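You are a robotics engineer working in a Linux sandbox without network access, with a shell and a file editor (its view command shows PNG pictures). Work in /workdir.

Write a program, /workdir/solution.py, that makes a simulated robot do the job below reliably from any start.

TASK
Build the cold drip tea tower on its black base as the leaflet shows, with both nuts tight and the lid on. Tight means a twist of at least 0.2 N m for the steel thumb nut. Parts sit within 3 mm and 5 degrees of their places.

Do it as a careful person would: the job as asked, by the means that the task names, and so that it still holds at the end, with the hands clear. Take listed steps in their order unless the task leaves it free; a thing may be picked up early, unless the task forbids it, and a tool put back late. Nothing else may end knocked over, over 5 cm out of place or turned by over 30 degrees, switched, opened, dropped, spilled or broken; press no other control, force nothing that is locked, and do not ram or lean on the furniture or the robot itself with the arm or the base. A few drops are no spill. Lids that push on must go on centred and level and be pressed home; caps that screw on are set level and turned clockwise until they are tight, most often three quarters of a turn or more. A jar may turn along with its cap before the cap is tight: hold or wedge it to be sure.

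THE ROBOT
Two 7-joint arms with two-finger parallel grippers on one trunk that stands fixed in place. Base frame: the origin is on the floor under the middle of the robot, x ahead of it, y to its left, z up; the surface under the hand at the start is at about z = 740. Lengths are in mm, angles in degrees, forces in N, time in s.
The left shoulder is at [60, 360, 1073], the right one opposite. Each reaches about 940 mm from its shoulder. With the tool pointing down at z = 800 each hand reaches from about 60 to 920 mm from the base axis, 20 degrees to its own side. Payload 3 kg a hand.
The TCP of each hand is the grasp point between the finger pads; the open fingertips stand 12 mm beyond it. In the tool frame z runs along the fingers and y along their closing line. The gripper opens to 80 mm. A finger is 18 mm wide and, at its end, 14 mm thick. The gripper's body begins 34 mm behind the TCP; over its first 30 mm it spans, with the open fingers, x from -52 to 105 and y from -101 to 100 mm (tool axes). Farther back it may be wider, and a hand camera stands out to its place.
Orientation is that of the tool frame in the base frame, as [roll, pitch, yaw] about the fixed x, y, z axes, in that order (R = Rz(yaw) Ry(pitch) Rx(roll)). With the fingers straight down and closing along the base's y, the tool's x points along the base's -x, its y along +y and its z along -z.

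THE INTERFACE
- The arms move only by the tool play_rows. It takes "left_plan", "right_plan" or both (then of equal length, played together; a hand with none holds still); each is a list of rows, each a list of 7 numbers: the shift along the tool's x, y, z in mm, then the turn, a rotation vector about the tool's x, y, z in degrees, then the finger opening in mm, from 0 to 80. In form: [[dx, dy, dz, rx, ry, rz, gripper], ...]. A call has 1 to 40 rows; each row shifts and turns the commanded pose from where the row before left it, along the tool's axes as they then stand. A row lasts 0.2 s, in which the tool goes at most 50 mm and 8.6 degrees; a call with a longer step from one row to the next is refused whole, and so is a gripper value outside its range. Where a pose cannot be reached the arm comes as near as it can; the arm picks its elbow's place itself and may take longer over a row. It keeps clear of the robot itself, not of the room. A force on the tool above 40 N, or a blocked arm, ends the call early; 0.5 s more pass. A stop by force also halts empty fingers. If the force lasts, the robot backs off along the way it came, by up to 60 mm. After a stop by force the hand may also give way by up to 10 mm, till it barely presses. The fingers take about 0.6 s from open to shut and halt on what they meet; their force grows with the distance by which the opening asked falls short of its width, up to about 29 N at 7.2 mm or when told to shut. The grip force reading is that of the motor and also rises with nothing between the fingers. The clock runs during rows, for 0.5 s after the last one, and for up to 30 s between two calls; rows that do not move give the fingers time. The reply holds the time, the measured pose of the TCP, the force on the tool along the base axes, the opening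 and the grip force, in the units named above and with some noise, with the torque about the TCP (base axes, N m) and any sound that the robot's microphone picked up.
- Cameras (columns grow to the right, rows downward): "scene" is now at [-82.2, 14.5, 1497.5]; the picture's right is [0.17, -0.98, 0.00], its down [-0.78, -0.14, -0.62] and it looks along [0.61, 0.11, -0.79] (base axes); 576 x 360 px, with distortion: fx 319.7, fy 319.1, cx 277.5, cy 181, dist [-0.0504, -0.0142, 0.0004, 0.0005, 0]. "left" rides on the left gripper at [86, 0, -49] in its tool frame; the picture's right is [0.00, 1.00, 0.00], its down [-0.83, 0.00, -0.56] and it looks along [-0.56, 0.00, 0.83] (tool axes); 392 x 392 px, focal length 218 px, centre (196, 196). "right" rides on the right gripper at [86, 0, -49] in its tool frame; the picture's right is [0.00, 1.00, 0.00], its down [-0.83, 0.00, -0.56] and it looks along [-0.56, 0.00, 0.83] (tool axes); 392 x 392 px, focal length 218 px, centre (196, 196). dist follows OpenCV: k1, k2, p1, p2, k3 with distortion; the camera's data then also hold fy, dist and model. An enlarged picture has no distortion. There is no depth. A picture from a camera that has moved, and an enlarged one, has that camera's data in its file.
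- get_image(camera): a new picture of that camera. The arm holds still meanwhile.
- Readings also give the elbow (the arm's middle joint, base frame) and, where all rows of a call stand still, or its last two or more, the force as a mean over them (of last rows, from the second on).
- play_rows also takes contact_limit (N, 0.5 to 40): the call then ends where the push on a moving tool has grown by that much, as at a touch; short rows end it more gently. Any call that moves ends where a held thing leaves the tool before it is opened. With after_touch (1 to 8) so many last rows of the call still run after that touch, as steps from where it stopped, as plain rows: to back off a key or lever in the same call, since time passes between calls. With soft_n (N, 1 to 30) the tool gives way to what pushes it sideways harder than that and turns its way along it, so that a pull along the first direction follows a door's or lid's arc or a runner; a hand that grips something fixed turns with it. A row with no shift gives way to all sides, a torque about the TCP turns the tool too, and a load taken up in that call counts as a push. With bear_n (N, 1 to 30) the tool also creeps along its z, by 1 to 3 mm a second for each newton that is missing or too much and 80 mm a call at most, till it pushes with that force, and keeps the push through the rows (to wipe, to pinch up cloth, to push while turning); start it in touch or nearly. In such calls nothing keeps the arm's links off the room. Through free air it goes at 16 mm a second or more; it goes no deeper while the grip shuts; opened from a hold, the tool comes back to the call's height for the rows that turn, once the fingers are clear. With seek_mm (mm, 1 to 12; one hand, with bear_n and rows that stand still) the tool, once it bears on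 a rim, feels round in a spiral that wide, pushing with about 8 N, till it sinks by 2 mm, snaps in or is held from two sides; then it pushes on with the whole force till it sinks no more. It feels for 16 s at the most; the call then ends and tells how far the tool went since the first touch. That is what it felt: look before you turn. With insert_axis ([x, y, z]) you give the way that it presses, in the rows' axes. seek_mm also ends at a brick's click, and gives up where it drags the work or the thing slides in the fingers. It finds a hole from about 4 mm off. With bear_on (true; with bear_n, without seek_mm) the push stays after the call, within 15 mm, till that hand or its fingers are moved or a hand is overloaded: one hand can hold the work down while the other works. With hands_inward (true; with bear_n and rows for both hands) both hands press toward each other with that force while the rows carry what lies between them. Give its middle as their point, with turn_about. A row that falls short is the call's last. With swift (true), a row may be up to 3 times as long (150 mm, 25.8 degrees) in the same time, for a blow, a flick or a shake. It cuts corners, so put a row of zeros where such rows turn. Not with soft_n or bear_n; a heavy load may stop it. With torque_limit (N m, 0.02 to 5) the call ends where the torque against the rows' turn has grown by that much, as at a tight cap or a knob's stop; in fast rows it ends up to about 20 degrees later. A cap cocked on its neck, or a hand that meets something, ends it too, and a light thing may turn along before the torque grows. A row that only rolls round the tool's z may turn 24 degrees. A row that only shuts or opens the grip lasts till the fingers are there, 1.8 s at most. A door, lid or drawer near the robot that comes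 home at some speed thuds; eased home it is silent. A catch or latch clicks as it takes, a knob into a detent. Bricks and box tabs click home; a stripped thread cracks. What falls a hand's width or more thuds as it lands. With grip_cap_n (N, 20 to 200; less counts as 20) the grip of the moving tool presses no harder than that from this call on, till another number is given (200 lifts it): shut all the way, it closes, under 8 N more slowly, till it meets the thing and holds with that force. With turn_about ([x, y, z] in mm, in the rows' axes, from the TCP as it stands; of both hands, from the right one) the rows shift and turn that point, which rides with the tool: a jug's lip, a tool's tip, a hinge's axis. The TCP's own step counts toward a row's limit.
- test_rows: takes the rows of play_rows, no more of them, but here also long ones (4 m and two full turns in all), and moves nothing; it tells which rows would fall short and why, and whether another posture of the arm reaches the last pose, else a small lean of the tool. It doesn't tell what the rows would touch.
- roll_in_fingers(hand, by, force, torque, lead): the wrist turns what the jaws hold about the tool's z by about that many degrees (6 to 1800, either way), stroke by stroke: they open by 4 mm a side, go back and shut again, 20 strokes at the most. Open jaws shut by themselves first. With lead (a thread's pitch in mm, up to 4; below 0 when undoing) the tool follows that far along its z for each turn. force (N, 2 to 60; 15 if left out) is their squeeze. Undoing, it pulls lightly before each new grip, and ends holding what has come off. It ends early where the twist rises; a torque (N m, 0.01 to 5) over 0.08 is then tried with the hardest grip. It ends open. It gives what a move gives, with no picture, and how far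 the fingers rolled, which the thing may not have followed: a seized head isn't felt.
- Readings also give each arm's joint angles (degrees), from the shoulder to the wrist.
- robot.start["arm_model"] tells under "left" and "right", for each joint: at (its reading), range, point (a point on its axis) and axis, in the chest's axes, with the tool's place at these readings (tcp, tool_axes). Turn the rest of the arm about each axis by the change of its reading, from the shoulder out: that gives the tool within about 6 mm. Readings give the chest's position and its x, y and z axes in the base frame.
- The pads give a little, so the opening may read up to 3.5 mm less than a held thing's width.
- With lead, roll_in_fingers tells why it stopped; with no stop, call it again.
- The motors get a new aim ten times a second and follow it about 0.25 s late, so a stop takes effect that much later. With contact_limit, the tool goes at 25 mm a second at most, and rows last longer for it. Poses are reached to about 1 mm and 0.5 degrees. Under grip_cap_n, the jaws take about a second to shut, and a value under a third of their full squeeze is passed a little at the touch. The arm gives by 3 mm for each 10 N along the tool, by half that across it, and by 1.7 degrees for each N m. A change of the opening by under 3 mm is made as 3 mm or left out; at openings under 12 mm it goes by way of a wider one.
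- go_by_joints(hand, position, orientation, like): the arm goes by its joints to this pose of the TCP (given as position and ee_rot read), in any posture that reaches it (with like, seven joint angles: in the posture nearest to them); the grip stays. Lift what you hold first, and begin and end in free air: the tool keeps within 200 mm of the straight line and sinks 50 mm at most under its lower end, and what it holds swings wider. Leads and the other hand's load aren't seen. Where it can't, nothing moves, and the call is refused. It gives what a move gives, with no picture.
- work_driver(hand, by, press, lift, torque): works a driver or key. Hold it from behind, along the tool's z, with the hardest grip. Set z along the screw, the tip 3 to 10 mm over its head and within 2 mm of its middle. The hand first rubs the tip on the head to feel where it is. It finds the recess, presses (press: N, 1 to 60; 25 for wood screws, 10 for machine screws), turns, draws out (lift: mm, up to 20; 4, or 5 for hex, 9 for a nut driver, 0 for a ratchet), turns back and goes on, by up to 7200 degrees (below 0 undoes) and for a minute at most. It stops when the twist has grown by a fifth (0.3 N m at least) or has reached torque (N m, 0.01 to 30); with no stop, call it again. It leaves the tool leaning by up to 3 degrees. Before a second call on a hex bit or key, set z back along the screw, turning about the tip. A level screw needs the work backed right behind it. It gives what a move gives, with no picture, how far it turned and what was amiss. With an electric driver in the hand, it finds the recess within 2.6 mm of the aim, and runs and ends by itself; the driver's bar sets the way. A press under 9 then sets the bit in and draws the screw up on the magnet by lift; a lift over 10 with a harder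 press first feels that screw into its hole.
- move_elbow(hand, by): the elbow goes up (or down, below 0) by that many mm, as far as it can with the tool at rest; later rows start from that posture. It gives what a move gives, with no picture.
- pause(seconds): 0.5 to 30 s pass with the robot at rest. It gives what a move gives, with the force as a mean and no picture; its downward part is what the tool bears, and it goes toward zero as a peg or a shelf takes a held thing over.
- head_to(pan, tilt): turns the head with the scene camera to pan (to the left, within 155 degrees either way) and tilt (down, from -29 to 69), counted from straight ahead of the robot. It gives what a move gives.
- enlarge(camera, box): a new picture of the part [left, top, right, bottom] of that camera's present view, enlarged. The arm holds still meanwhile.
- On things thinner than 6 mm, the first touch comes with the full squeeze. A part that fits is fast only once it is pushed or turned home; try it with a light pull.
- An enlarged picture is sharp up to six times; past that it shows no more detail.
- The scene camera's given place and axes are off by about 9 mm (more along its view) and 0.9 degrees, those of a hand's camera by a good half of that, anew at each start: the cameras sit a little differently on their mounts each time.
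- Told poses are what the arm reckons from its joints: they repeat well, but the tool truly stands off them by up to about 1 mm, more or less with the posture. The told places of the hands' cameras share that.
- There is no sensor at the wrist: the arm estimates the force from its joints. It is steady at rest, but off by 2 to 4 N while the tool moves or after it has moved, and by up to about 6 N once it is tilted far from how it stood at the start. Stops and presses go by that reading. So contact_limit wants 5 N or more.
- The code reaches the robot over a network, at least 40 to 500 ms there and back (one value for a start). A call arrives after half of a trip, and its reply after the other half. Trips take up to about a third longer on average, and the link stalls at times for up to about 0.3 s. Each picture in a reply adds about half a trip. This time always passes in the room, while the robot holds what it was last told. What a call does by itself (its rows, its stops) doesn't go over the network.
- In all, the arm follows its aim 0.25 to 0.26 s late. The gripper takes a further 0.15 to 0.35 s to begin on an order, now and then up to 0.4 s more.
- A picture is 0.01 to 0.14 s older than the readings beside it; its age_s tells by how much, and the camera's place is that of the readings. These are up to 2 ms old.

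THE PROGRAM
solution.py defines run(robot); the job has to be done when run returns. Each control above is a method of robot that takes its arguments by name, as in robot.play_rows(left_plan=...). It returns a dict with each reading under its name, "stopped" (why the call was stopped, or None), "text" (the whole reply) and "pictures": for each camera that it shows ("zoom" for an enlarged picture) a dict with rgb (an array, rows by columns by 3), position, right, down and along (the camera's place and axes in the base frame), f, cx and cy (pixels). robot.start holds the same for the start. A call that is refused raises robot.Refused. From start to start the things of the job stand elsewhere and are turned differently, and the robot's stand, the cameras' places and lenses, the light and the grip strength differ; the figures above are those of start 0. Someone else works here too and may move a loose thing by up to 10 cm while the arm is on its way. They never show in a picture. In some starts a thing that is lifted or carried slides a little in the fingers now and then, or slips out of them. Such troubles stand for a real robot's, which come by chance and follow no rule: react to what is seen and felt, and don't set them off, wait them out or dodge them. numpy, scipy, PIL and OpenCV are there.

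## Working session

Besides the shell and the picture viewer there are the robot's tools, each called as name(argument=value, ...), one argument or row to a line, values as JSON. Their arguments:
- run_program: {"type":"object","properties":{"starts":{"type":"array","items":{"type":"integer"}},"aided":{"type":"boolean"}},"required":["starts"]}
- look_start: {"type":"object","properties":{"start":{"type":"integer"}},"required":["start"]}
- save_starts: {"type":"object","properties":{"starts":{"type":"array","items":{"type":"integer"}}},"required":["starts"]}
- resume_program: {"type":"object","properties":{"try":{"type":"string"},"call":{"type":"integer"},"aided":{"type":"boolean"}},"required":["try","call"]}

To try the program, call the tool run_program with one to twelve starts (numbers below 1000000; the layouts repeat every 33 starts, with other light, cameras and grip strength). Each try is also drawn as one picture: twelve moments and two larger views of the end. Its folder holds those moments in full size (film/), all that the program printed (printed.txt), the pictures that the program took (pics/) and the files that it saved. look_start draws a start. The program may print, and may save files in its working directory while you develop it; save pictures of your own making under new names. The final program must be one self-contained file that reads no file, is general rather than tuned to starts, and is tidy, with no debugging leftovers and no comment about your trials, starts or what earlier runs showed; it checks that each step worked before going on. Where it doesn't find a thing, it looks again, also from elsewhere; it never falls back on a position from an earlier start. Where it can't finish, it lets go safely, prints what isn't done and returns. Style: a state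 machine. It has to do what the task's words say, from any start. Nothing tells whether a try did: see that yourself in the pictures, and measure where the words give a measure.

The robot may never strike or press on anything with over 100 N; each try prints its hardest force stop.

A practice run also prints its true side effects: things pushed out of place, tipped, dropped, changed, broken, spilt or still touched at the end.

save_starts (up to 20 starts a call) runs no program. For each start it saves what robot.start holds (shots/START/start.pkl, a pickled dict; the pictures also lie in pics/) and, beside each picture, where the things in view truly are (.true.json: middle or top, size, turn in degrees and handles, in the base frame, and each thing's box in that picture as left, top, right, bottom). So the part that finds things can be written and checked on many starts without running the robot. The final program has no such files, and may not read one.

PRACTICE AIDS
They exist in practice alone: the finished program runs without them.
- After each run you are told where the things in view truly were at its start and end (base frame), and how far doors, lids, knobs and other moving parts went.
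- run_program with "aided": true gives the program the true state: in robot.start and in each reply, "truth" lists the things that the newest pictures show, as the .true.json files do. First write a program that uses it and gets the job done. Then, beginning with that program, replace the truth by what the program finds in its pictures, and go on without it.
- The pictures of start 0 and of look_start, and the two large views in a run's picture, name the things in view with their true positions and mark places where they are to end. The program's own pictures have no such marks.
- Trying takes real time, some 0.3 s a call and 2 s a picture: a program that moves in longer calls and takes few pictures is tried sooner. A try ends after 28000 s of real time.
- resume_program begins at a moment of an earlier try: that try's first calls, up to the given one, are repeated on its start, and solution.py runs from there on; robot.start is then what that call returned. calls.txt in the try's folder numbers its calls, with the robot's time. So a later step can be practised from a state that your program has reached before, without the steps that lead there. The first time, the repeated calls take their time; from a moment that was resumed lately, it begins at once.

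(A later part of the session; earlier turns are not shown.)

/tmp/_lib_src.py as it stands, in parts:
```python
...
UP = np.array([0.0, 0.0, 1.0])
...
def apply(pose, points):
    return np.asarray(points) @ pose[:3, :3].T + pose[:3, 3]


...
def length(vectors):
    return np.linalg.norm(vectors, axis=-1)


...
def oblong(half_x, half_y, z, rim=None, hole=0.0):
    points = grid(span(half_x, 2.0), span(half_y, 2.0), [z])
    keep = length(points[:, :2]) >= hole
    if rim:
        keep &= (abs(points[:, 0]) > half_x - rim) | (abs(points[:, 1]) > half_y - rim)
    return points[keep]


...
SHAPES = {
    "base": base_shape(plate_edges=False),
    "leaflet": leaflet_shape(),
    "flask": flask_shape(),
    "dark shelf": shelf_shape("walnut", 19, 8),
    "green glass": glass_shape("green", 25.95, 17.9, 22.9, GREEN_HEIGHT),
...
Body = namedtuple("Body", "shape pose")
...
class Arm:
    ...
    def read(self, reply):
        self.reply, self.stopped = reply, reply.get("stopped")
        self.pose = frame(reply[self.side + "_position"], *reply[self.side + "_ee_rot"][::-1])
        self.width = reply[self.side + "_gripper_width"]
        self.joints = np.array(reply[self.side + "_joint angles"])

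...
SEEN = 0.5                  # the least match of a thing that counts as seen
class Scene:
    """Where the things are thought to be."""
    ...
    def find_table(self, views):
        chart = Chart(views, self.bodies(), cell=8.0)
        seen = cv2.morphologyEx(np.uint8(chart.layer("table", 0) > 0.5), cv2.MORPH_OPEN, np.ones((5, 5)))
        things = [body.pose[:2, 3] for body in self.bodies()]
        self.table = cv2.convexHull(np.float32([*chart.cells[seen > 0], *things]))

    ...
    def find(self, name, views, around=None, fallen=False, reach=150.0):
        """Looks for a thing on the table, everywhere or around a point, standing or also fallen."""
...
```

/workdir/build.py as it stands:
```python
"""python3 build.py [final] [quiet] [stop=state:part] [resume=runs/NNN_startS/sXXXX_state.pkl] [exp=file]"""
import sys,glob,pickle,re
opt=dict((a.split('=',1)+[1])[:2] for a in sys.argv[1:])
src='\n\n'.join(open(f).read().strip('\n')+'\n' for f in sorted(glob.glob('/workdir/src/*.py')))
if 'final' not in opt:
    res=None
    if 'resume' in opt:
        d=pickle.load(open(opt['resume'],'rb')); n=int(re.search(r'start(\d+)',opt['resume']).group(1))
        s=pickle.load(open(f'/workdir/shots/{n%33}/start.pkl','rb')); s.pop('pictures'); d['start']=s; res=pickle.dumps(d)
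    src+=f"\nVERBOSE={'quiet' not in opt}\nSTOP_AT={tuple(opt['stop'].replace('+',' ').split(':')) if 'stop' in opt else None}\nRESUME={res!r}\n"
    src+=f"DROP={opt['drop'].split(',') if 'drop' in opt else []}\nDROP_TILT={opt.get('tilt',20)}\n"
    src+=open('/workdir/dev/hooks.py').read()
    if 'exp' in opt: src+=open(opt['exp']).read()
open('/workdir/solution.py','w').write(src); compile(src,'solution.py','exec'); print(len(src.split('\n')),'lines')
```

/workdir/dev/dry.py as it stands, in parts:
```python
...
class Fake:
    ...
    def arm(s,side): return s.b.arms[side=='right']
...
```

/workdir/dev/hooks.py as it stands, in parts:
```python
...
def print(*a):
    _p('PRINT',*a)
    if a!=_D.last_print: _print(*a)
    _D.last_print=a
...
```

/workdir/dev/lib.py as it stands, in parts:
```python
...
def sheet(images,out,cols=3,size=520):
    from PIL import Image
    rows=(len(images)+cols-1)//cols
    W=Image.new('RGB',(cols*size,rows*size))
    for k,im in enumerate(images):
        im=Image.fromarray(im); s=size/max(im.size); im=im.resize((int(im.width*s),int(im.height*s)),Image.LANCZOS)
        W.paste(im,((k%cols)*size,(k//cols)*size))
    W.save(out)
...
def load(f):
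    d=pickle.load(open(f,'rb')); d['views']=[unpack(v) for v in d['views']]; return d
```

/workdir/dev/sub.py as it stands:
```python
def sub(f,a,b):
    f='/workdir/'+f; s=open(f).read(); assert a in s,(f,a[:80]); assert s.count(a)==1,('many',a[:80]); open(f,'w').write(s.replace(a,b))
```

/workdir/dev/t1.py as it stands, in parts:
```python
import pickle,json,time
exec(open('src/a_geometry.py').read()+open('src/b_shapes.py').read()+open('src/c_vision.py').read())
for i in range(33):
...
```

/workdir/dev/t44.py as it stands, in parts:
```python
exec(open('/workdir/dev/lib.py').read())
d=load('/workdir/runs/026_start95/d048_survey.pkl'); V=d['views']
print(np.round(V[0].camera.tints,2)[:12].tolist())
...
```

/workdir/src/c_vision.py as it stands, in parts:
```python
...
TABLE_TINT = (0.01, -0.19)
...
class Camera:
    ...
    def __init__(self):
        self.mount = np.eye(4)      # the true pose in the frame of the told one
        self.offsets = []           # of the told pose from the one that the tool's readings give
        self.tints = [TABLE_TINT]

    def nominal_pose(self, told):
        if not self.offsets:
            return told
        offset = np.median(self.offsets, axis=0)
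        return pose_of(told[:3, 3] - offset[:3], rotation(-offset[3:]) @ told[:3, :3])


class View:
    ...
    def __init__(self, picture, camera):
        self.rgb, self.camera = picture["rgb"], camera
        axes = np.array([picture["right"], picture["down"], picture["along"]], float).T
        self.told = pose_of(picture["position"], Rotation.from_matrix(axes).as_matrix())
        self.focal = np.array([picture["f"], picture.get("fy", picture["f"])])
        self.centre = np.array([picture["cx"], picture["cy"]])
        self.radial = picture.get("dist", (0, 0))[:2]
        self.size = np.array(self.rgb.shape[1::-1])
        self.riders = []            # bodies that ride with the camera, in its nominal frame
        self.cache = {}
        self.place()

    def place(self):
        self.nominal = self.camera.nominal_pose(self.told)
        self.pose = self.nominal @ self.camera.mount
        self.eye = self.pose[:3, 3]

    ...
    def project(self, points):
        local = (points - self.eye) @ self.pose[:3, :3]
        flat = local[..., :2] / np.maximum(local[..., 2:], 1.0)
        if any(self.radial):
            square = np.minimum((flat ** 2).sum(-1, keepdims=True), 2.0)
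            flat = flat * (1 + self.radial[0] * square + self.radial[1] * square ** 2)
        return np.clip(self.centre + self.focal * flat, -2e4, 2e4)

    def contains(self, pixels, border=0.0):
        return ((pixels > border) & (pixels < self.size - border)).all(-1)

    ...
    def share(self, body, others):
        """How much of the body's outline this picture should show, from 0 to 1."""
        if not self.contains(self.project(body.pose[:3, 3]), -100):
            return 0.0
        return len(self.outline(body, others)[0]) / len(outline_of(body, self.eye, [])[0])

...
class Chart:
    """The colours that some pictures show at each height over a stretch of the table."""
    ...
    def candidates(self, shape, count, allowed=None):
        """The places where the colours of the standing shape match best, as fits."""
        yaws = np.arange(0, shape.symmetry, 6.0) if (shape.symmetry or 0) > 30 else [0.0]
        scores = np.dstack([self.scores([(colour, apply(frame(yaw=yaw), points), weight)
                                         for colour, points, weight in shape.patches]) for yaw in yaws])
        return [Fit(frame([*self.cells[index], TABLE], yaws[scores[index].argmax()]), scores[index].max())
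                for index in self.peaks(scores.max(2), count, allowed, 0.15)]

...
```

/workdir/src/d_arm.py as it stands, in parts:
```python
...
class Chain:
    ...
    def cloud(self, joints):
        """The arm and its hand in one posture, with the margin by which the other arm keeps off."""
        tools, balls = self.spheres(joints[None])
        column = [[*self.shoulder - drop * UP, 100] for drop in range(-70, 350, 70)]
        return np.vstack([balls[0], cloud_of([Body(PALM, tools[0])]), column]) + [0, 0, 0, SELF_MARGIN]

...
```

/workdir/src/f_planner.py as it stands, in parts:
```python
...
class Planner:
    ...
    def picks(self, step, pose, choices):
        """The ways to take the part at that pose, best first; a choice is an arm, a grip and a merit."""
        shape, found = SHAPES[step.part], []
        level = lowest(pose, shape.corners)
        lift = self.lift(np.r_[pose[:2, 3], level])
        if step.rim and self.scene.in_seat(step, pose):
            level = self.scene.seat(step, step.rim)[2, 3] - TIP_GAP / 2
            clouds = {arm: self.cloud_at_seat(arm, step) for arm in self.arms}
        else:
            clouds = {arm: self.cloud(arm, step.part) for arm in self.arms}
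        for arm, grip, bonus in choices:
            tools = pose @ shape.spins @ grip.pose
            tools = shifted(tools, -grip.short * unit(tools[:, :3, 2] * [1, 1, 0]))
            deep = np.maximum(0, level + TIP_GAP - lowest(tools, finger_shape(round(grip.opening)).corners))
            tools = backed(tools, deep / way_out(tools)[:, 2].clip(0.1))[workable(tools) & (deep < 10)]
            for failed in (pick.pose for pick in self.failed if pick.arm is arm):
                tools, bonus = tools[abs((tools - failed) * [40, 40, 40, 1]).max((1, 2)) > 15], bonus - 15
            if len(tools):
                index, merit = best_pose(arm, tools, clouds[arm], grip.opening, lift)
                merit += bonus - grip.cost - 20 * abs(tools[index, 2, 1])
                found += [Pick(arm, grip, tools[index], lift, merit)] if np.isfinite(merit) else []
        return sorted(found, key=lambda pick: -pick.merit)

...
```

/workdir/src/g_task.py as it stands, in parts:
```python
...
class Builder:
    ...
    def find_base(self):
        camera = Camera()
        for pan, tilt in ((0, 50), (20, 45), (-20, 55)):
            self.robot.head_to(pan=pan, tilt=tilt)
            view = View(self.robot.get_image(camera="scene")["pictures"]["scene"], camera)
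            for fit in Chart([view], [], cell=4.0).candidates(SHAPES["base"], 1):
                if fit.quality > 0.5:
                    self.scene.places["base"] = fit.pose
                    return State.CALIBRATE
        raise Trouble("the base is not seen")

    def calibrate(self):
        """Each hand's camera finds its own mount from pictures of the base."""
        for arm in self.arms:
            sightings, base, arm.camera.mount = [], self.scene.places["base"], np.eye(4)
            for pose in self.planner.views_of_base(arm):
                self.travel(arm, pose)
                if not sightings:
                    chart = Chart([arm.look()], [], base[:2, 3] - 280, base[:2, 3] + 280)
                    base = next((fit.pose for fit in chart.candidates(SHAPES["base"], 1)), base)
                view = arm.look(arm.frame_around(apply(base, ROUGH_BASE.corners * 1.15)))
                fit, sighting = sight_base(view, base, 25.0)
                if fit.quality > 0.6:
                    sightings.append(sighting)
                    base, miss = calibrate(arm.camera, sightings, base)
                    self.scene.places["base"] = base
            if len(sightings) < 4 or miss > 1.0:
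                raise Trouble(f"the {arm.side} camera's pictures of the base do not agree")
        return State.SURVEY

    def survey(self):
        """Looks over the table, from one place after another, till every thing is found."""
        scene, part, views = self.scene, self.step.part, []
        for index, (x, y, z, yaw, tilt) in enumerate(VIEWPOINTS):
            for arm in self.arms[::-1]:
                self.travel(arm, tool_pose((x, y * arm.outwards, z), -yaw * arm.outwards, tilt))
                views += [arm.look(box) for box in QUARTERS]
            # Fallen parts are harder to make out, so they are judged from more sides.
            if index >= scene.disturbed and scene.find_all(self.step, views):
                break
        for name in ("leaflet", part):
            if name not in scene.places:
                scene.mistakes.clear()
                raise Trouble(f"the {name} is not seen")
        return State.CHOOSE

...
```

save_starts(
  starts=[5020,5021,5022,5023,5024,5025,5026,5027,5028,5029,5030,5031,5032,5033,5034,5035,5036,5037,5038,5039],
)

```text
shots/5020: start.pkl, pics/000_scene.true.json, pics/000_right.true.json, pics/000_left.true.json
shots/5021: start.pkl, pics/000_scene.true.json, pics/000_right.true.json, pics/000_left.true.json
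shots/5022: start.pkl, pics/000_scene.true.json, pics/000_right.true.json, pics/000_left.true.json
shots/5023: start.pkl, pics/000_scene.true.json, pics/000_right.true.json, pics/000_left.true.json
shots/5024: start.pkl, pics/000_scene.true.json, pics/000_right.true.json, pics/000_left.true.json
shots/5025: start.pkl, pics/000_scene.true.json, pics/000_right.true.json, pics/000_left.true.json
shots/5026: start.pkl, pics/000_scene.true.json, pics/000_right.true.json, pics/000_left.true.json
shots/5027: start.pkl, pics/000_scene.true.json, pics/000_right.true.json, pics/000_left.true.json
shots/5028: start.pkl, pics/000_scene.true.json, pics/000_right.true.json, pics/000_left.true.json
shots/5029: start.pkl, pics/000_scene.true.json, pics/000_right.true.json, pics/000_left.true.json
shots/5030: start.pkl, pics/000_scene.true.json, pics/000_right.true.json, pics/000_left.true.json
shots/5031: start.pkl, pics/000_scene.true.json, pics/000_right.true.json, pics/000_left.true.json
shots/5032: start.pkl, pics/000_scene.true.json, pics/000_right.true.json, pics/000_left.true.json
shots/5033: start.pkl, pics/000_scene.true.json, pics/000_right.true.json, pics/000_left.true.json
shots/5034: start.pkl, pics/000_scene.true.json, pics/000_right.true.json, pics/000_left.true.json
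shots/5035: start.pkl, pics/000_scene.true.json, pics/000_right.true.json, pics/000_left.true.json
shots/5036: start.pkl, pics/000_scene.true.json, pics/000_right.true.json, pics/000_left.true.json
shots/5037: start.pkl, pics/000_scene.true.json, pics/000_right.true.json, pics/000_left.true.json
shots/5038: start.pkl, pics/000_scene.true.json, pics/000_right.true.json, pics/000_left.true.json
shots/5039: start.pkl, pics/000_scene.true.json, pics/000_right.true.json, pics/000_left.true.json
```

save_starts(
  starts=[5040,5041,5042,5043,5044,5045,5046,5047,5048,5049,5050,5051,5052,5053,5054,5055,5056,5057,5058,5059],
)

```text
shots/5040: start.pkl, pics/000_scene.true.json, pics/000_right.true.json, pics/000_left.true.json
shots/5041: start.pkl, pics/000_scene.true.json, pics/000_right.true.json, pics/000_left.true.json
shots/5042: start.pkl, pics/000_scene.true.json, pics/000_right.true.json, pics/000_left.true.json
shots/5043: start.pkl, pics/000_scene.true.json, pics/000_right.true.json, pics/000_left.true.json
shots/5044: start.pkl, pics/000_scene.true.json, pics/000_right.true.json, pics/000_left.true.json
shots/5045: start.pkl, pics/000_scene.true.json, pics/000_right.true.json, pics/000_left.true.json
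shots/5046: start.pkl, pics/000_scene.true.json, pics/000_right.true.json, pics/000_left.true.json
shots/5047: start.pkl, pics/000_scene.true.json, pics/000_right.true.json, pics/000_left.true.json
shots/5048: start.pkl, pics/000_scene.true.json, pics/000_right.true.json, pics/000_left.true.json
shots/5049: start.pkl, pics/000_scene.true.json, pics/000_right.true.json, pics/000_left.true.json
shots/5050: start.pkl, pics/000_scene.true.json, pics/000_right.true.json, pics/000_left.true.json
shots/5051: start.pkl, pics/000_scene.true.json, pics/000_right.true.json, pics/000_left.true.json
shots/5052: start.pkl, pics/000_scene.true.json, pics/000_right.true.json, pics/000_left.true.json
shots/5053: start.pkl, pics/000_scene.true.json, pics/000_right.true.json, pics/000_left.true.json
shots/5054: start.pkl, pics/000_scene.true.json, pics/000_right.true.json, pics/000_left.true.json
shots/5055: start.pkl, pics/000_scene.true.json, pics/000_right.true.json, pics/000_left.true.json
shots/5056: start.pkl, pics/000_scene.true.json, pics/000_right.true.json, pics/000_left.true.json
shots/5057: start.pkl, pics/000_scene.true.json, pics/000_right.true.json, pics/000_left.true.json
shots/5058: start.pkl, pics/000_scene.true.json, pics/000_right.true.json, pics/000_left.true.json
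shots/5059: start.pkl, pics/000_scene.true.json, pics/000_right.true.json, pics/000_left.true.json
```

save_starts(
  starts=[5060,5061,5062,5063,5064,5065,5066,5067,5068,5069,5070,5071,5072,5073,5074,5075,5076,5077,5078,5079],
)

```text
shots/5060: start.pkl, pics/000_scene.true.json, pics/000_right.true.json, pics/000_left.true.json
shots/5061: start.pkl, pics/000_scene.true.json, pics/000_right.true.json, pics/000_left.true.json
shots/5062: start.pkl, pics/000_scene.true.json, pics/000_right.true.json, pics/000_left.true.json
shots/5063: start.pkl, pics/000_scene.true.json, pics/000_right.true.json, pics/000_left.true.json
shots/5064: start.pkl, pics/000_scene.true.json, pics/000_right.true.json, pics/000_left.true.json
shots/5065: start.pkl, pics/000_scene.true.json, pics/000_right.true.json, pics/000_left.true.json
shots/5066: start.pkl, pics/000_scene.true.json, pics/000_right.true.json, pics/000_left.true.json
shots/5067: start.pkl, pics/000_scene.true.json, pics/000_right.true.json, pics/000_left.true.json
shots/5068: start.pkl, pics/000_scene.true.json, pics/000_right.true.json, pics/000_left.true.json
shots/5069: start.pkl, pics/000_scene.true.json, pics/000_right.true.json, pics/000_left.true.json
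shots/5070: start.pkl, pics/000_scene.true.json, pics/000_right.true.json, pics/000_left.true.json
shots/5071: start.pkl, pics/000_scene.true.json, pics/000_right.true.json, pics/000_left.true.json
shots/5072: start.pkl, pics/000_scene.true.json, pics/000_right.true.json, pics/000_left.true.json
shots/5073: start.pkl, pics/000_scene.true.json, pics/000_right.true.json, pics/000_left.true.json
shots/5074: start.pkl, pics/000_scene.true.json, pics/000_right.true.json, pics/000_left.true.json
shots/5075: start.pkl, pics/000_scene.true.json, pics/000_right.true.json, pics/000_left.true.json
shots/5076: start.pkl, pics/000_scene.true.json, pics/000_right.true.json, pics/000_left.true.json
shots/5077: start.pkl, pics/000_scene.true.json, pics/000_right.true.json, pics/000_left.true.json
shots/5078: start.pkl, pics/000_scene.true.json, pics/000_right.true.json, pics/000_left.true.json
shots/5079: start.pkl, pics/000_scene.true.json, pics/000_right.true.json, pics/000_left.true.json
```

save_starts(
  starts=[5080,5081,5082,5083,5084,5085,5086,5087,5088,5089,5090,5091,5092,5093,5094,5095,5096,5097,5098,5099],
)

```text
shots/5080: start.pkl, pics/000_scene.true.json, pics/000_right.true.json, pics/000_left.true.json
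shots/5081: start.pkl, pics/000_scene.true.json, pics/000_right.true.json, pics/000_left.true.json
shots/5082: start.pkl, pics/000_scene.true.json, pics/000_right.true.json, pics/000_left.true.json
shots/5083: start.pkl, pics/000_scene.true.json, pics/000_right.true.json, pics/000_left.true.json
shots/5084: start.pkl, pics/000_scene.true.json, pics/000_right.true.json, pics/000_left.true.json
shots/5085: start.pkl, pics/000_scene.true.json, pics/000_right.true.json, pics/000_left.true.json
shots/5086: start.pkl, pics/000_scene.true.json, pics/000_right.true.json, pics/000_left.true.json
shots/5087: start.pkl, pics/000_scene.true.json, pics/000_right.true.json, pics/000_left.true.json
shots/5088: start.pkl, pics/000_scene.true.json, pics/000_right.true.json, pics/000_left.true.json
shots/5089: start.pkl, pics/000_scene.true.json, pics/000_right.true.json, pics/000_left.true.json
shots/5090: start.pkl, pics/000_scene.true.json, pics/000_right.true.json, pics/000_left.true.json
shots/5091: start.pkl, pics/000_scene.true.json, pics/000_right.true.json, pics/000_left.true.json
shots/5092: start.pkl, pics/000_scene.true.json, pics/000_right.true.json, pics/000_left.true.json
shots/5093: start.pkl, pics/000_scene.true.json, pics/000_right.true.json, pics/000_left.true.json
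shots/5094: start.pkl, pics/000_scene.true.json, pics/000_right.true.json, pics/000_left.true.json
shots/5095: start.pkl, pics/000_scene.true.json, pics/000_right.true.json, pics/000_left.true.json
shots/5096: start.pkl, pics/000_scene.true.json, pics/000_right.true.json, pics/000_left.true.json
shots/5097: start.pkl, pics/000_scene.true.json, pics/000_right.true.json, pics/000_left.true.json
shots/5098: start.pkl, pics/000_scene.true.json, pics/000_right.true.json, pics/000_left.true.json
shots/5099: start.pkl, pics/000_scene.true.json, pics/000_right.true.json, pics/000_left.true.json
```

```bash
cd /workdir; export OMP_NUM_THREADS=1; cat > dev/t46.py <<'E'
exec(open('/workdir/dev/lib.py').read())
rows=[]
for d in sorted(glob.glob('/workdir/shots/*'),key=lambda s:int(s.split('/')[-1])):
    s=pickle.load(open(d+'/start.pkl','rb'))
    for c in('scene','left','right'):
        im=s['pictures'][c]['rgb']; rows.append((int(np.median(im)),round(float((im>=250).mean()),2),int(d.split('/')[-1]),c))
rows.sort(); print(len(rows)); print(rows[:8]); print(rows[-12:])
ims=[pickle.load(open(f'/workdir/shots/{n}/start.pkl','rb'))['pictures'][c]['rgb'] for _,_,n,c in rows[:4]+rows[-8:]]
sheet(ims,'/workdir/v/a.png',4,360)
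E
python3 dev/t46.py
```

```text
456
[(80, 0.0, 22, 'scene'), (83, 0.0, 77, 'scene'), (84, 0.0, 5064, 'scene'), (85, 0.0, 16, 'right'), (85, 0.0, 5081, 'scene'), (87, 0.0, 5034, 'scene'), (88, 0.0, 18, 'scene'), (90, 0.0, 23, 'scene')]
[(145, 0.0, 94, 'left'), (145, 0.0, 5068, 'left'), (146, 0.0, 29, 'right'), (146, 0.0, 5089, 'right'), (147, 0.0, 91, 'left'), (147, 0.01, 5053, 'left'), (148, 0.01, 96, 'left'), (149, 0.03, 10, 'left'), (151, 0.01, 5053, 'right'), (152, 0.0, 5066, 'right'), (154, 0.0, 5010, 'left'), (254, 0.64, 95, 'right')]
```

View /workdir/v/a.png

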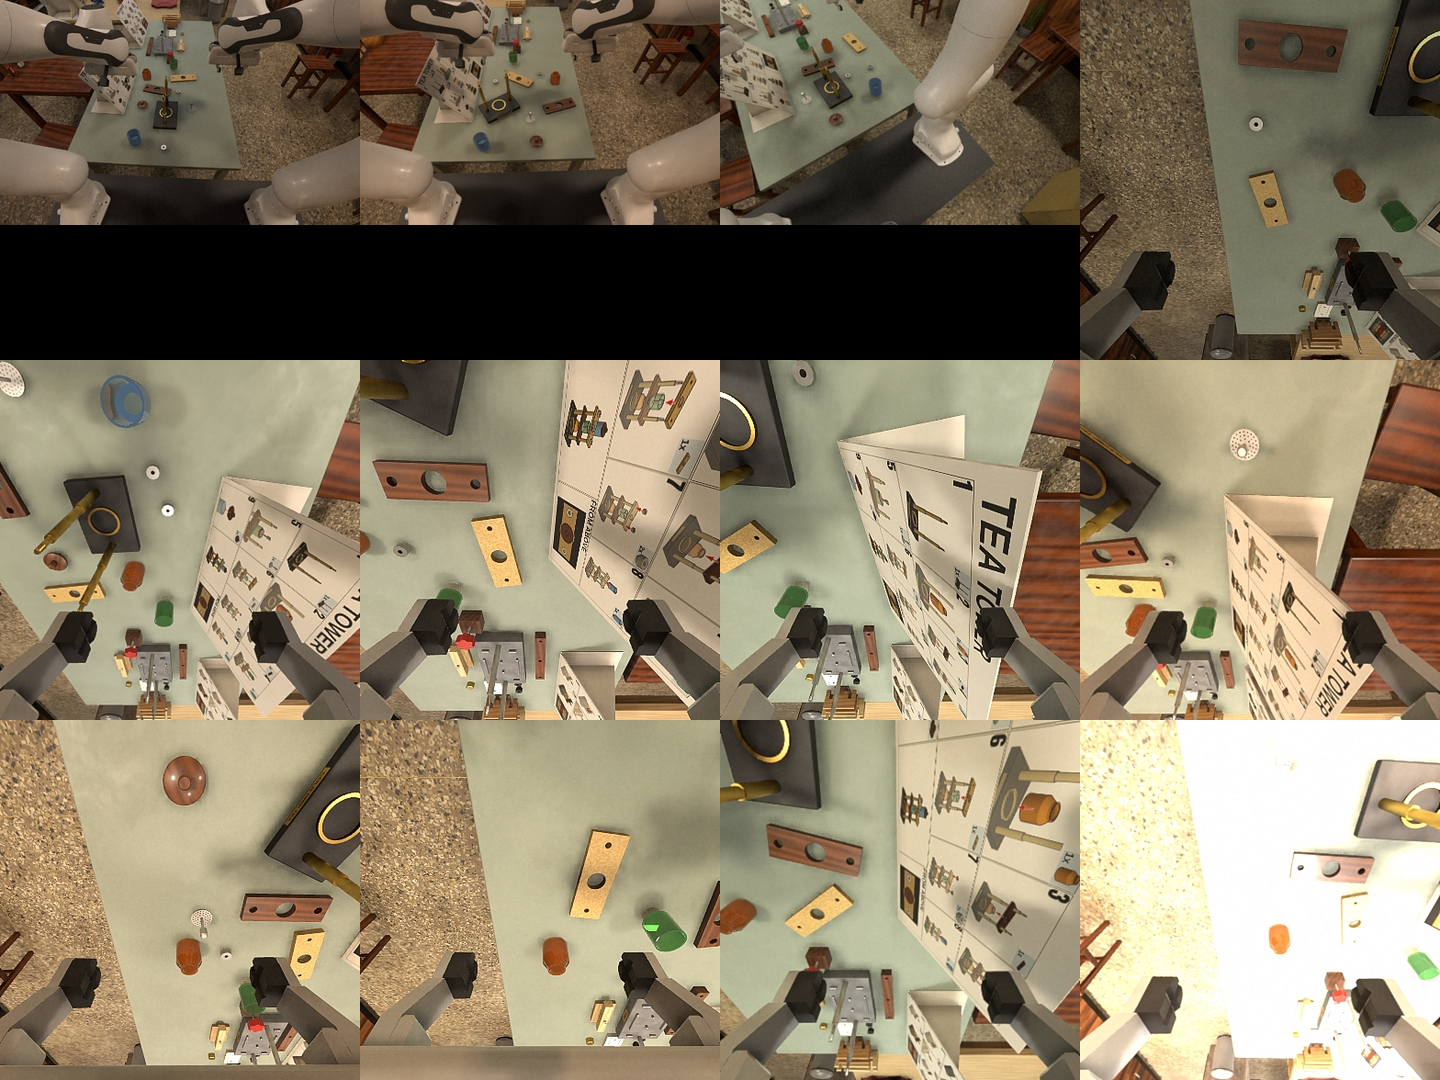

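```bash
cd /workdir; export OMP_NUM_THREADS=1; cat dev/sub.py; cp -r src /workdir/finals/src_v2; cat > /tmp/p1.py <<'E'
exec(open('/workdir/dev/sub.py').read())
sub('src/c_vision.py','''        self.tints = [TABLE_TINT]

''','''        self.tints = [TABLE_TINT]
        self.glare = []             # of each picture, the share that is blown out to white

    @property
    def dazzled(self):
        return sum(self.glare) > 0.15 * len(self.glare)

''')
sub('src/c_vision.py','''        self.cache = {}
        self.place()
''','''        self.cache = {}
        camera.glare.append(np.mean(self.rgb >= 250))
        self.place()
''')
sub('src/g_task.py','''            # Fallen parts are harder to make out, so they are judged from more sides.
''','''            views = [view for view in views if not view.camera.dazzled] or views
            # Fallen parts are harder to make out, so they are judged from more sides.
''')
sub('src/g_task.py','''                    base = next((fit.pose for fit in chart.candidates(SHAPES["base"], 1)), base)
''','''                    fits = chart.candidates(SHAPES["base"], 1)
                    base = fits[0].pose if fits and fits[0].quality > SEEN else base
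''')
sub('src/g_task.py','''                if fit.quality > 0.5:
                    self.scene.places["base"]''','''                if fit.quality > SEEN:
                    self.scene.places["base"]''')
sub('src/f_planner.py','''                merit += bonus - grip.cost - 20 * abs(tools[index, 2, 1])
''','''                merit += bonus - grip.cost - 20 * abs(tools[index, 2, 1]) - 50 * arm.camera.dazzled
''')
sub('src/d_arm.py','''drop * UP, 100] for''','''drop * UP, 125] for''')
E
python3 /tmp/p1.py; cat > dev/t47.py <<'E'
exec(open('/workdir/dev/lib.py').read())
# quality of the base's colour candidate in single hand-camera pictures that show the whole base
seen=set(); out=[]
for f in sorted(glob.glob('/workdir/runs/02[0-6]*/d*survey.pkl')):
    r=f.split('/')[3]
    if r in seen: continue
    seen.add(r); d=load(f); base=d['places']['base']; qs=[]
    for v in d['views']:
        if v.contains(v.project(apply(base,oblong(112,82,12,rim=10)))).mean()>0.9 and v.share(Body(SHAPES['base'],base),[])>0.8:
            c=Chart([v],[],base[:2,3]-280,base[:2,3]+280).candidates(SHAPES['base'],1)
            qs+=[(round(float(x.quality),2),int(length((x.pose-base)[:2,3]))) for x in c]
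    print(r,qs)
d=load('/workdir/runs/026_start95/d048_survey.pkl'); V=d['views']; P=dict(d['places']); P.pop('flask',None)
for vs in (V,[v for v in V if not np.mean(v.rgb>=250)>0.02]):
    sc=Scene(); sc.places=dict(P); sc.find_table(vs); print(len(vs),sc.find('flask',vs,fallen=True),sc.places.get('flask',np.eye(4))[:3,3])
E
(python3 dev/dry.py all "range(0,33)" > /tmp/dryA.txt 2>&1 &) ; timeout 550 python3 dev/t47.py
```

```text
def sub(f,a,b):
    f='/workdir/'+f; s=open(f).read(); assert a in s,(f,a[:80]); assert s.count(a)==1,('many',a[:80]); open(f,'w').write(s.replace(a,b))
020_start47 [(0.87, 2), (0.9, 4)]
020_start48 [(0.9, 0)]
020_start49 []
020_start50 [(0.88, 0), (0.78, 4)]
020_start51 []
020_start52 [(0.89, 0), (0.83, 4)]
020_start53 []
020_start54 [(0.86, 2), (0.88, 4)]
020_start55 []
020_start56 []
020_start57 []
020_start58 []
021_start59 [(0.87, 0), (0.9, 0)]
021_start60 []
021_start61 []
021_start62 []
021_start63 []
021_start64 []
021_start65 []
021_start66 []
021_start67 []
021_start68 []
021_start69 [(0.9, 0), (0.87, 0)]
021_start70 []
024_start83 [(0.89, 0), (0.86, 2)]
024_start84 []
024_start85 [(0.88, 0), (0.86, 2)]
026_start72 [(0.89, 0)]
026_start79 [(0.87, 2), (0.89, 0)]
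026_start81 [(0.89, 0), (0.87, 0)]
026_start89 [(0.87, 1), (0.88, 2)]
026_start90 []
026_start92 [(0.85, 0), (0.84, 2)]
026_start95 [(0.38, 6), (0.89, 0)]
40 False [0. 0. 0.]
20 True [ 819.84 -189.74  767.91]
```

```bash
cd /workdir; for i in $(seq 1 55); do pgrep -f dev/dry.py >/dev/null || break; sleep 10; done; cat /tmp/dryA.txt | cut -c1-220
```

```text
0 28s c356 sw171 dark:l*58/18/L0 pale:r*58/18/L0 pale:r58/0/L0 blue:r*58/22/L0   | 
1 36s c396 sw186 dark:l*58/33/L0 green:l*52/45/L0 pale:l*58/33/L0 pale:r58/0/L0 first :l*25/15/L0 second:r*25/22/L0   | 
2 34s c366 sw180 flask:l*56/15/L0 green:l*52/38/L0 pale:r58/0/L0 second:l*25/30/L0   | 
3 30s c364 sw182 flask:r*56/30/L0 green:l*52/22/L0 pale:r58/0/L0 second:l*25/22/L0   | 
4 20s c371 sw204 dark:l*58/18/L0 green:l*52/30/L0 pale:l58/0/L0   | 
5 20s c347 sw175 flask:r*56/47/L0 pale:l*58/0/L0 pale:l58/0/L0   | 
6 26s c394 sw212 flask:r*56/45/L0 dark:l*58/18/L0 green:l*52/30/L0 pale:l58/0/L0   | 
7 26s c364 sw193 flask:l*56/15/L0 pale:l58/0/L0 blue:l*58/47/L0   | 
8 29s c357 sw175 sieve:r*14/45/L0 pale:l*58/18/L0 pale:l58/0/L0 first :l*25/30/L0   | 
9 19s c335 sw176 flask:l*56/22/L0 pale:r58/0/L0   | 
10 22s c337 sw166 flask:l*56/15/L0 pale:l58/0/L0 second:l*25/22/L0   | 
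11 21s c367 sw196 green:l*52/22/L0 pale:l58/0/L0 second:l*25/22/L0   | 
12 32s c367 sw182 dark:l*58/18/L0 green:r*52/15/L0 pale:l58/0/L0 lid:r*18/15/L0   | 
13 28s c391 sw208 flask:l*56/22/L0 dark:r*66/12/L0 green:r*52/38/L0 pale:r58/0/L0   | 
14 38s c401 sw200 dark:l*66/12/L0 green:l*52/30/L0 pale:l58/0/L0 first :r*25/22/L0 lid:r*18/38/L0   | 
15 27s c359 sw175 dark:r*58/18/L0 green:r*52/15/L0 pale:r58/0/L0 first :r*25/38/L0   | 
16 9s c285 sw141 pale:r58/0/L0   | 
17 16s c338 sw181 flask:r*56/22/L0 pale:r58/0/L0   | 
18 13s c325 sw166 pale:r*58/33/L0 pale:r58/0/L0   | 
19 9s c314 sw167 pale:r58/0/L0   | 
20 18s c336 sw167 dark:l*58/0/L0 green:r*52/38/L0 pale:l16/0/L0   | 
21 24s c367 sw200 flask:l*56/30/L0 green:l*52/15/L0 pale:l58/0/L0   | 
22 23s c357 sw168 dark:l*58/18/L0 green:l*52/38/L0 pale:r16/0/L0 first :l*25/22/L0   | 
23 20s c322 sw153 dark:l*58/33/L0 green:l*52/38/L0 pale:r58/0/L0   | 
24 27s c326 sw157 dark:r*65/0/L0 pale:r58/0/L0 lid:l*18/30/L0   | 
```

```bash
cd /workdir; for i in $(seq 1 55); do pgrep -f "dry.py all" >/dev/null || break; sleep 5; done; tail -8 /tmp/dryA.txt | cut -c1-220; python3 build.py
```

```text
25 27s c366 sw184 flask:l*56/22/L0 green:l*52/45/L0 pale:r*70/22/L0 pale:r58/0/L0   | 
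26 26s c398 sw217 flask:r*56/30/L0 green:l*52/22/L0 pale:l16/0/L0 second:l*25/22/L0   | 
27 26s c377 sw197 flask:r*56/15/L0 dark:l*58/18/L0 pale:l*58/18/L0 pale:l58/0/L0   | 
28 50s c373 sw174 flask:r*56/15/L0 green:l*52/22/L0 pale:l58/0/L0 second:l*25/22/L0 lid:r*18/22/L0   | 
29 25s c353 sw184 green:l*52/22/L0 pale:l16/0/L0 blue:r*58/15/L0   | 
30 17s c338 sw180 green:r*52/45/L0 pale:r58/0/L0   | 
31 21s c365 sw193 green:l*52/38/L0 pale:l58/0/L0 second:l*25/38/L0   | 
32 19s c343 sw181 flask:l*56/22/L0 pale:l16/0/L0   | 
2432 lines
```

run_program(
  starts=[95,90],
)

```text
start 95: the program ran to its end; ended at 1447 s after 713 calls; force stops 0; side effects: none; picture: runs/033_start95/film.png
truly, at the start (base frame, mm): tea tower base middle [526.0, 63.0, 852.0], turned -93.0 degrees; amber tea flask middle [837.0, -159.0, 773.0], turned -23.0 degrees; green leaf glass middle [911.0, 223.0, 778.0], turned -101.0 degrees; blue water glass middle [317.0, 255.0, 786.0], turned -176.0 degrees; dark lower shelf middle [649.0, -60.0, 747.0], turned -94.0 degrees; pale upper shelf middle [797.0, 28.0, 747.0], turned 13.0 degrees; leaf sieve middle [464.0, -180.0, 769.0], turned -160.0 degrees; wooden tower lid middle [330.0, -41.0, 756.0], turned 116.0 degrees; steel thumb nut middle [379.0, 68.0, 748.0], turned -111.0 degrees; steel thumb nut middle [311.0, 61.0, 748.0], turned -175.0 degrees; tea tower leaflet middle [613.0, 283.0, 873.0], turned 0.0 degrees
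truly, at the end (base frame, mm): tea tower base middle [526.0, 63.0, 852.0], turned -94.0 degrees; amber tea flask middle [527.0, 63.0, 797.0], turned 146.0 degrees; green leaf glass middle [527.0, 63.0, 874.0], turned -30.0 degrees; blue water glass middle [526.0, 63.0, 974.0], turned -24.0 degrees; dark lower shelf middle [527.0, 63.0, 851.0], turned -94.0 degrees; pale upper shelf middle [526.0, 62.0, 943.0], turned 87.0 degrees; wooden tower lid middle [526.0, 63.0, 1028.0], turned 71.0 degrees; steel thumb nut middle [530.0, 127.0, 958.0], turned 150.0 degrees; steel thumb nut middle [522.0, -1.0, 958.0], turned 91.0 degrees
lift, pale shelf: the part has left the fingers
carry, blue glass: the part has left the fingers
lift, blue glass: the part has left the fingers
The tower is built.
calls 713 pics 195 t 1447 cpu 119

start 90: the program ran to its end; ended at 1119 s after 416 calls; force stops 0; side effects: none; picture: runs/033_start90/film.png
truly, at the start (base frame, mm): tea tower base middle [548.0, -133.0, 852.0], turned 15.0 degrees; amber tea flask middle [651.0, 13.0, 773.0], turned 34.0 degrees; green leaf glass middle [789.0, -153.0, 778.0], turned 104.0 degrees; blue water glass middle [275.0, -63.0, 786.0], turned -110.0 degrees; dark lower shelf middle [837.0, -61.0, 747.0], turned 2.0 degrees; pale upper shelf middle [642.0, -304.0, 747.0], turned 11.0 degrees; leaf sieve middle [401.0, 54.0, 769.0], turned -140.0 degrees; wooden tower lid middle [291.0, -264.0, 756.0], turned 65.0 degrees; steel thumb nut middle [311.0, -171.0, 748.0], turned -49.0 degrees; steel thumb nut middle [391.0, -95.0, 748.0], turned 109.0 degrees; tea tower leaflet middle [689.0, 188.0, 873.0], turned 3.0 degrees
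truly, at the end (base frame, mm): tea tower base middle [548.0, -133.0, 852.0], turned 15.0 degrees; amber tea flask middle [547.0, -133.0, 797.0], turned 133.0 degrees; green leaf glass middle [547.0, -133.0, 874.0], turned 155.0 degrees; blue water glass middle [548.0, -133.0, 974.0], turned 121.0 degrees; dark lower shelf middle [548.0, -133.0, 851.0], turned -166.0 degrees; pale upper shelf middle [548.0, -133.0, 943.0], turned -165.0 degrees; wooden tower lid middle [547.0, -133.0, 1028.0], turned -8.0 degrees; steel thumb nut middle [486.0, -149.0, 958.0], turned 55.0 degrees; steel thumb nut middle [610.0, -117.0, 958.0], turned -98.0 degrees
The tower is built.
calls 416 pics 107 t 1119 cpu 61
```

```bash
cd /workdir; python3 build.py final; cp solution.py finals/v3.py; awk 'length>110' solution.py | wc -l; diff finals/v2.py solution.py
```

```text
2254 lines
0
519a520,524
>         self.glare = []             # of each picture, the share that is blown out to white
> 
>     @property
>     def dazzled(self):
>         return sum(self.glare) > 0.15 * len(self.glare)
540a546
>         camera.glare.append(np.mean(self.rgb >= 250))
1038c1044
<         column = [[*self.shoulder - drop * UP, 100] for drop in range(-70, 350, 70)]
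---
>         column = [[*self.shoulder - drop * UP, 125] for drop in range(-70, 350, 70)]
1700c1706
<                 merit += bonus - grip.cost - 20 * abs(tools[index, 2, 1])
---
>                 merit += bonus - grip.cost - 20 * abs(tools[index, 2, 1]) - 50 * arm.camera.dazzled
1943c1949
<                 if fit.quality > 0.5:
---
>                 if fit.quality > SEEN:
1956c1962,1963
<                     base = next((fit.pose for fit in chart.candidates(SHAPES["base"], 1)), base)
---
>                     fits = chart.candidates(SHAPES["base"], 1)
>                     base = fits[0].pose if fits and fits[0].quality > SEEN else base
1973a1981
>             views = [view for view in views if not view.camera.dazzled] or views
```

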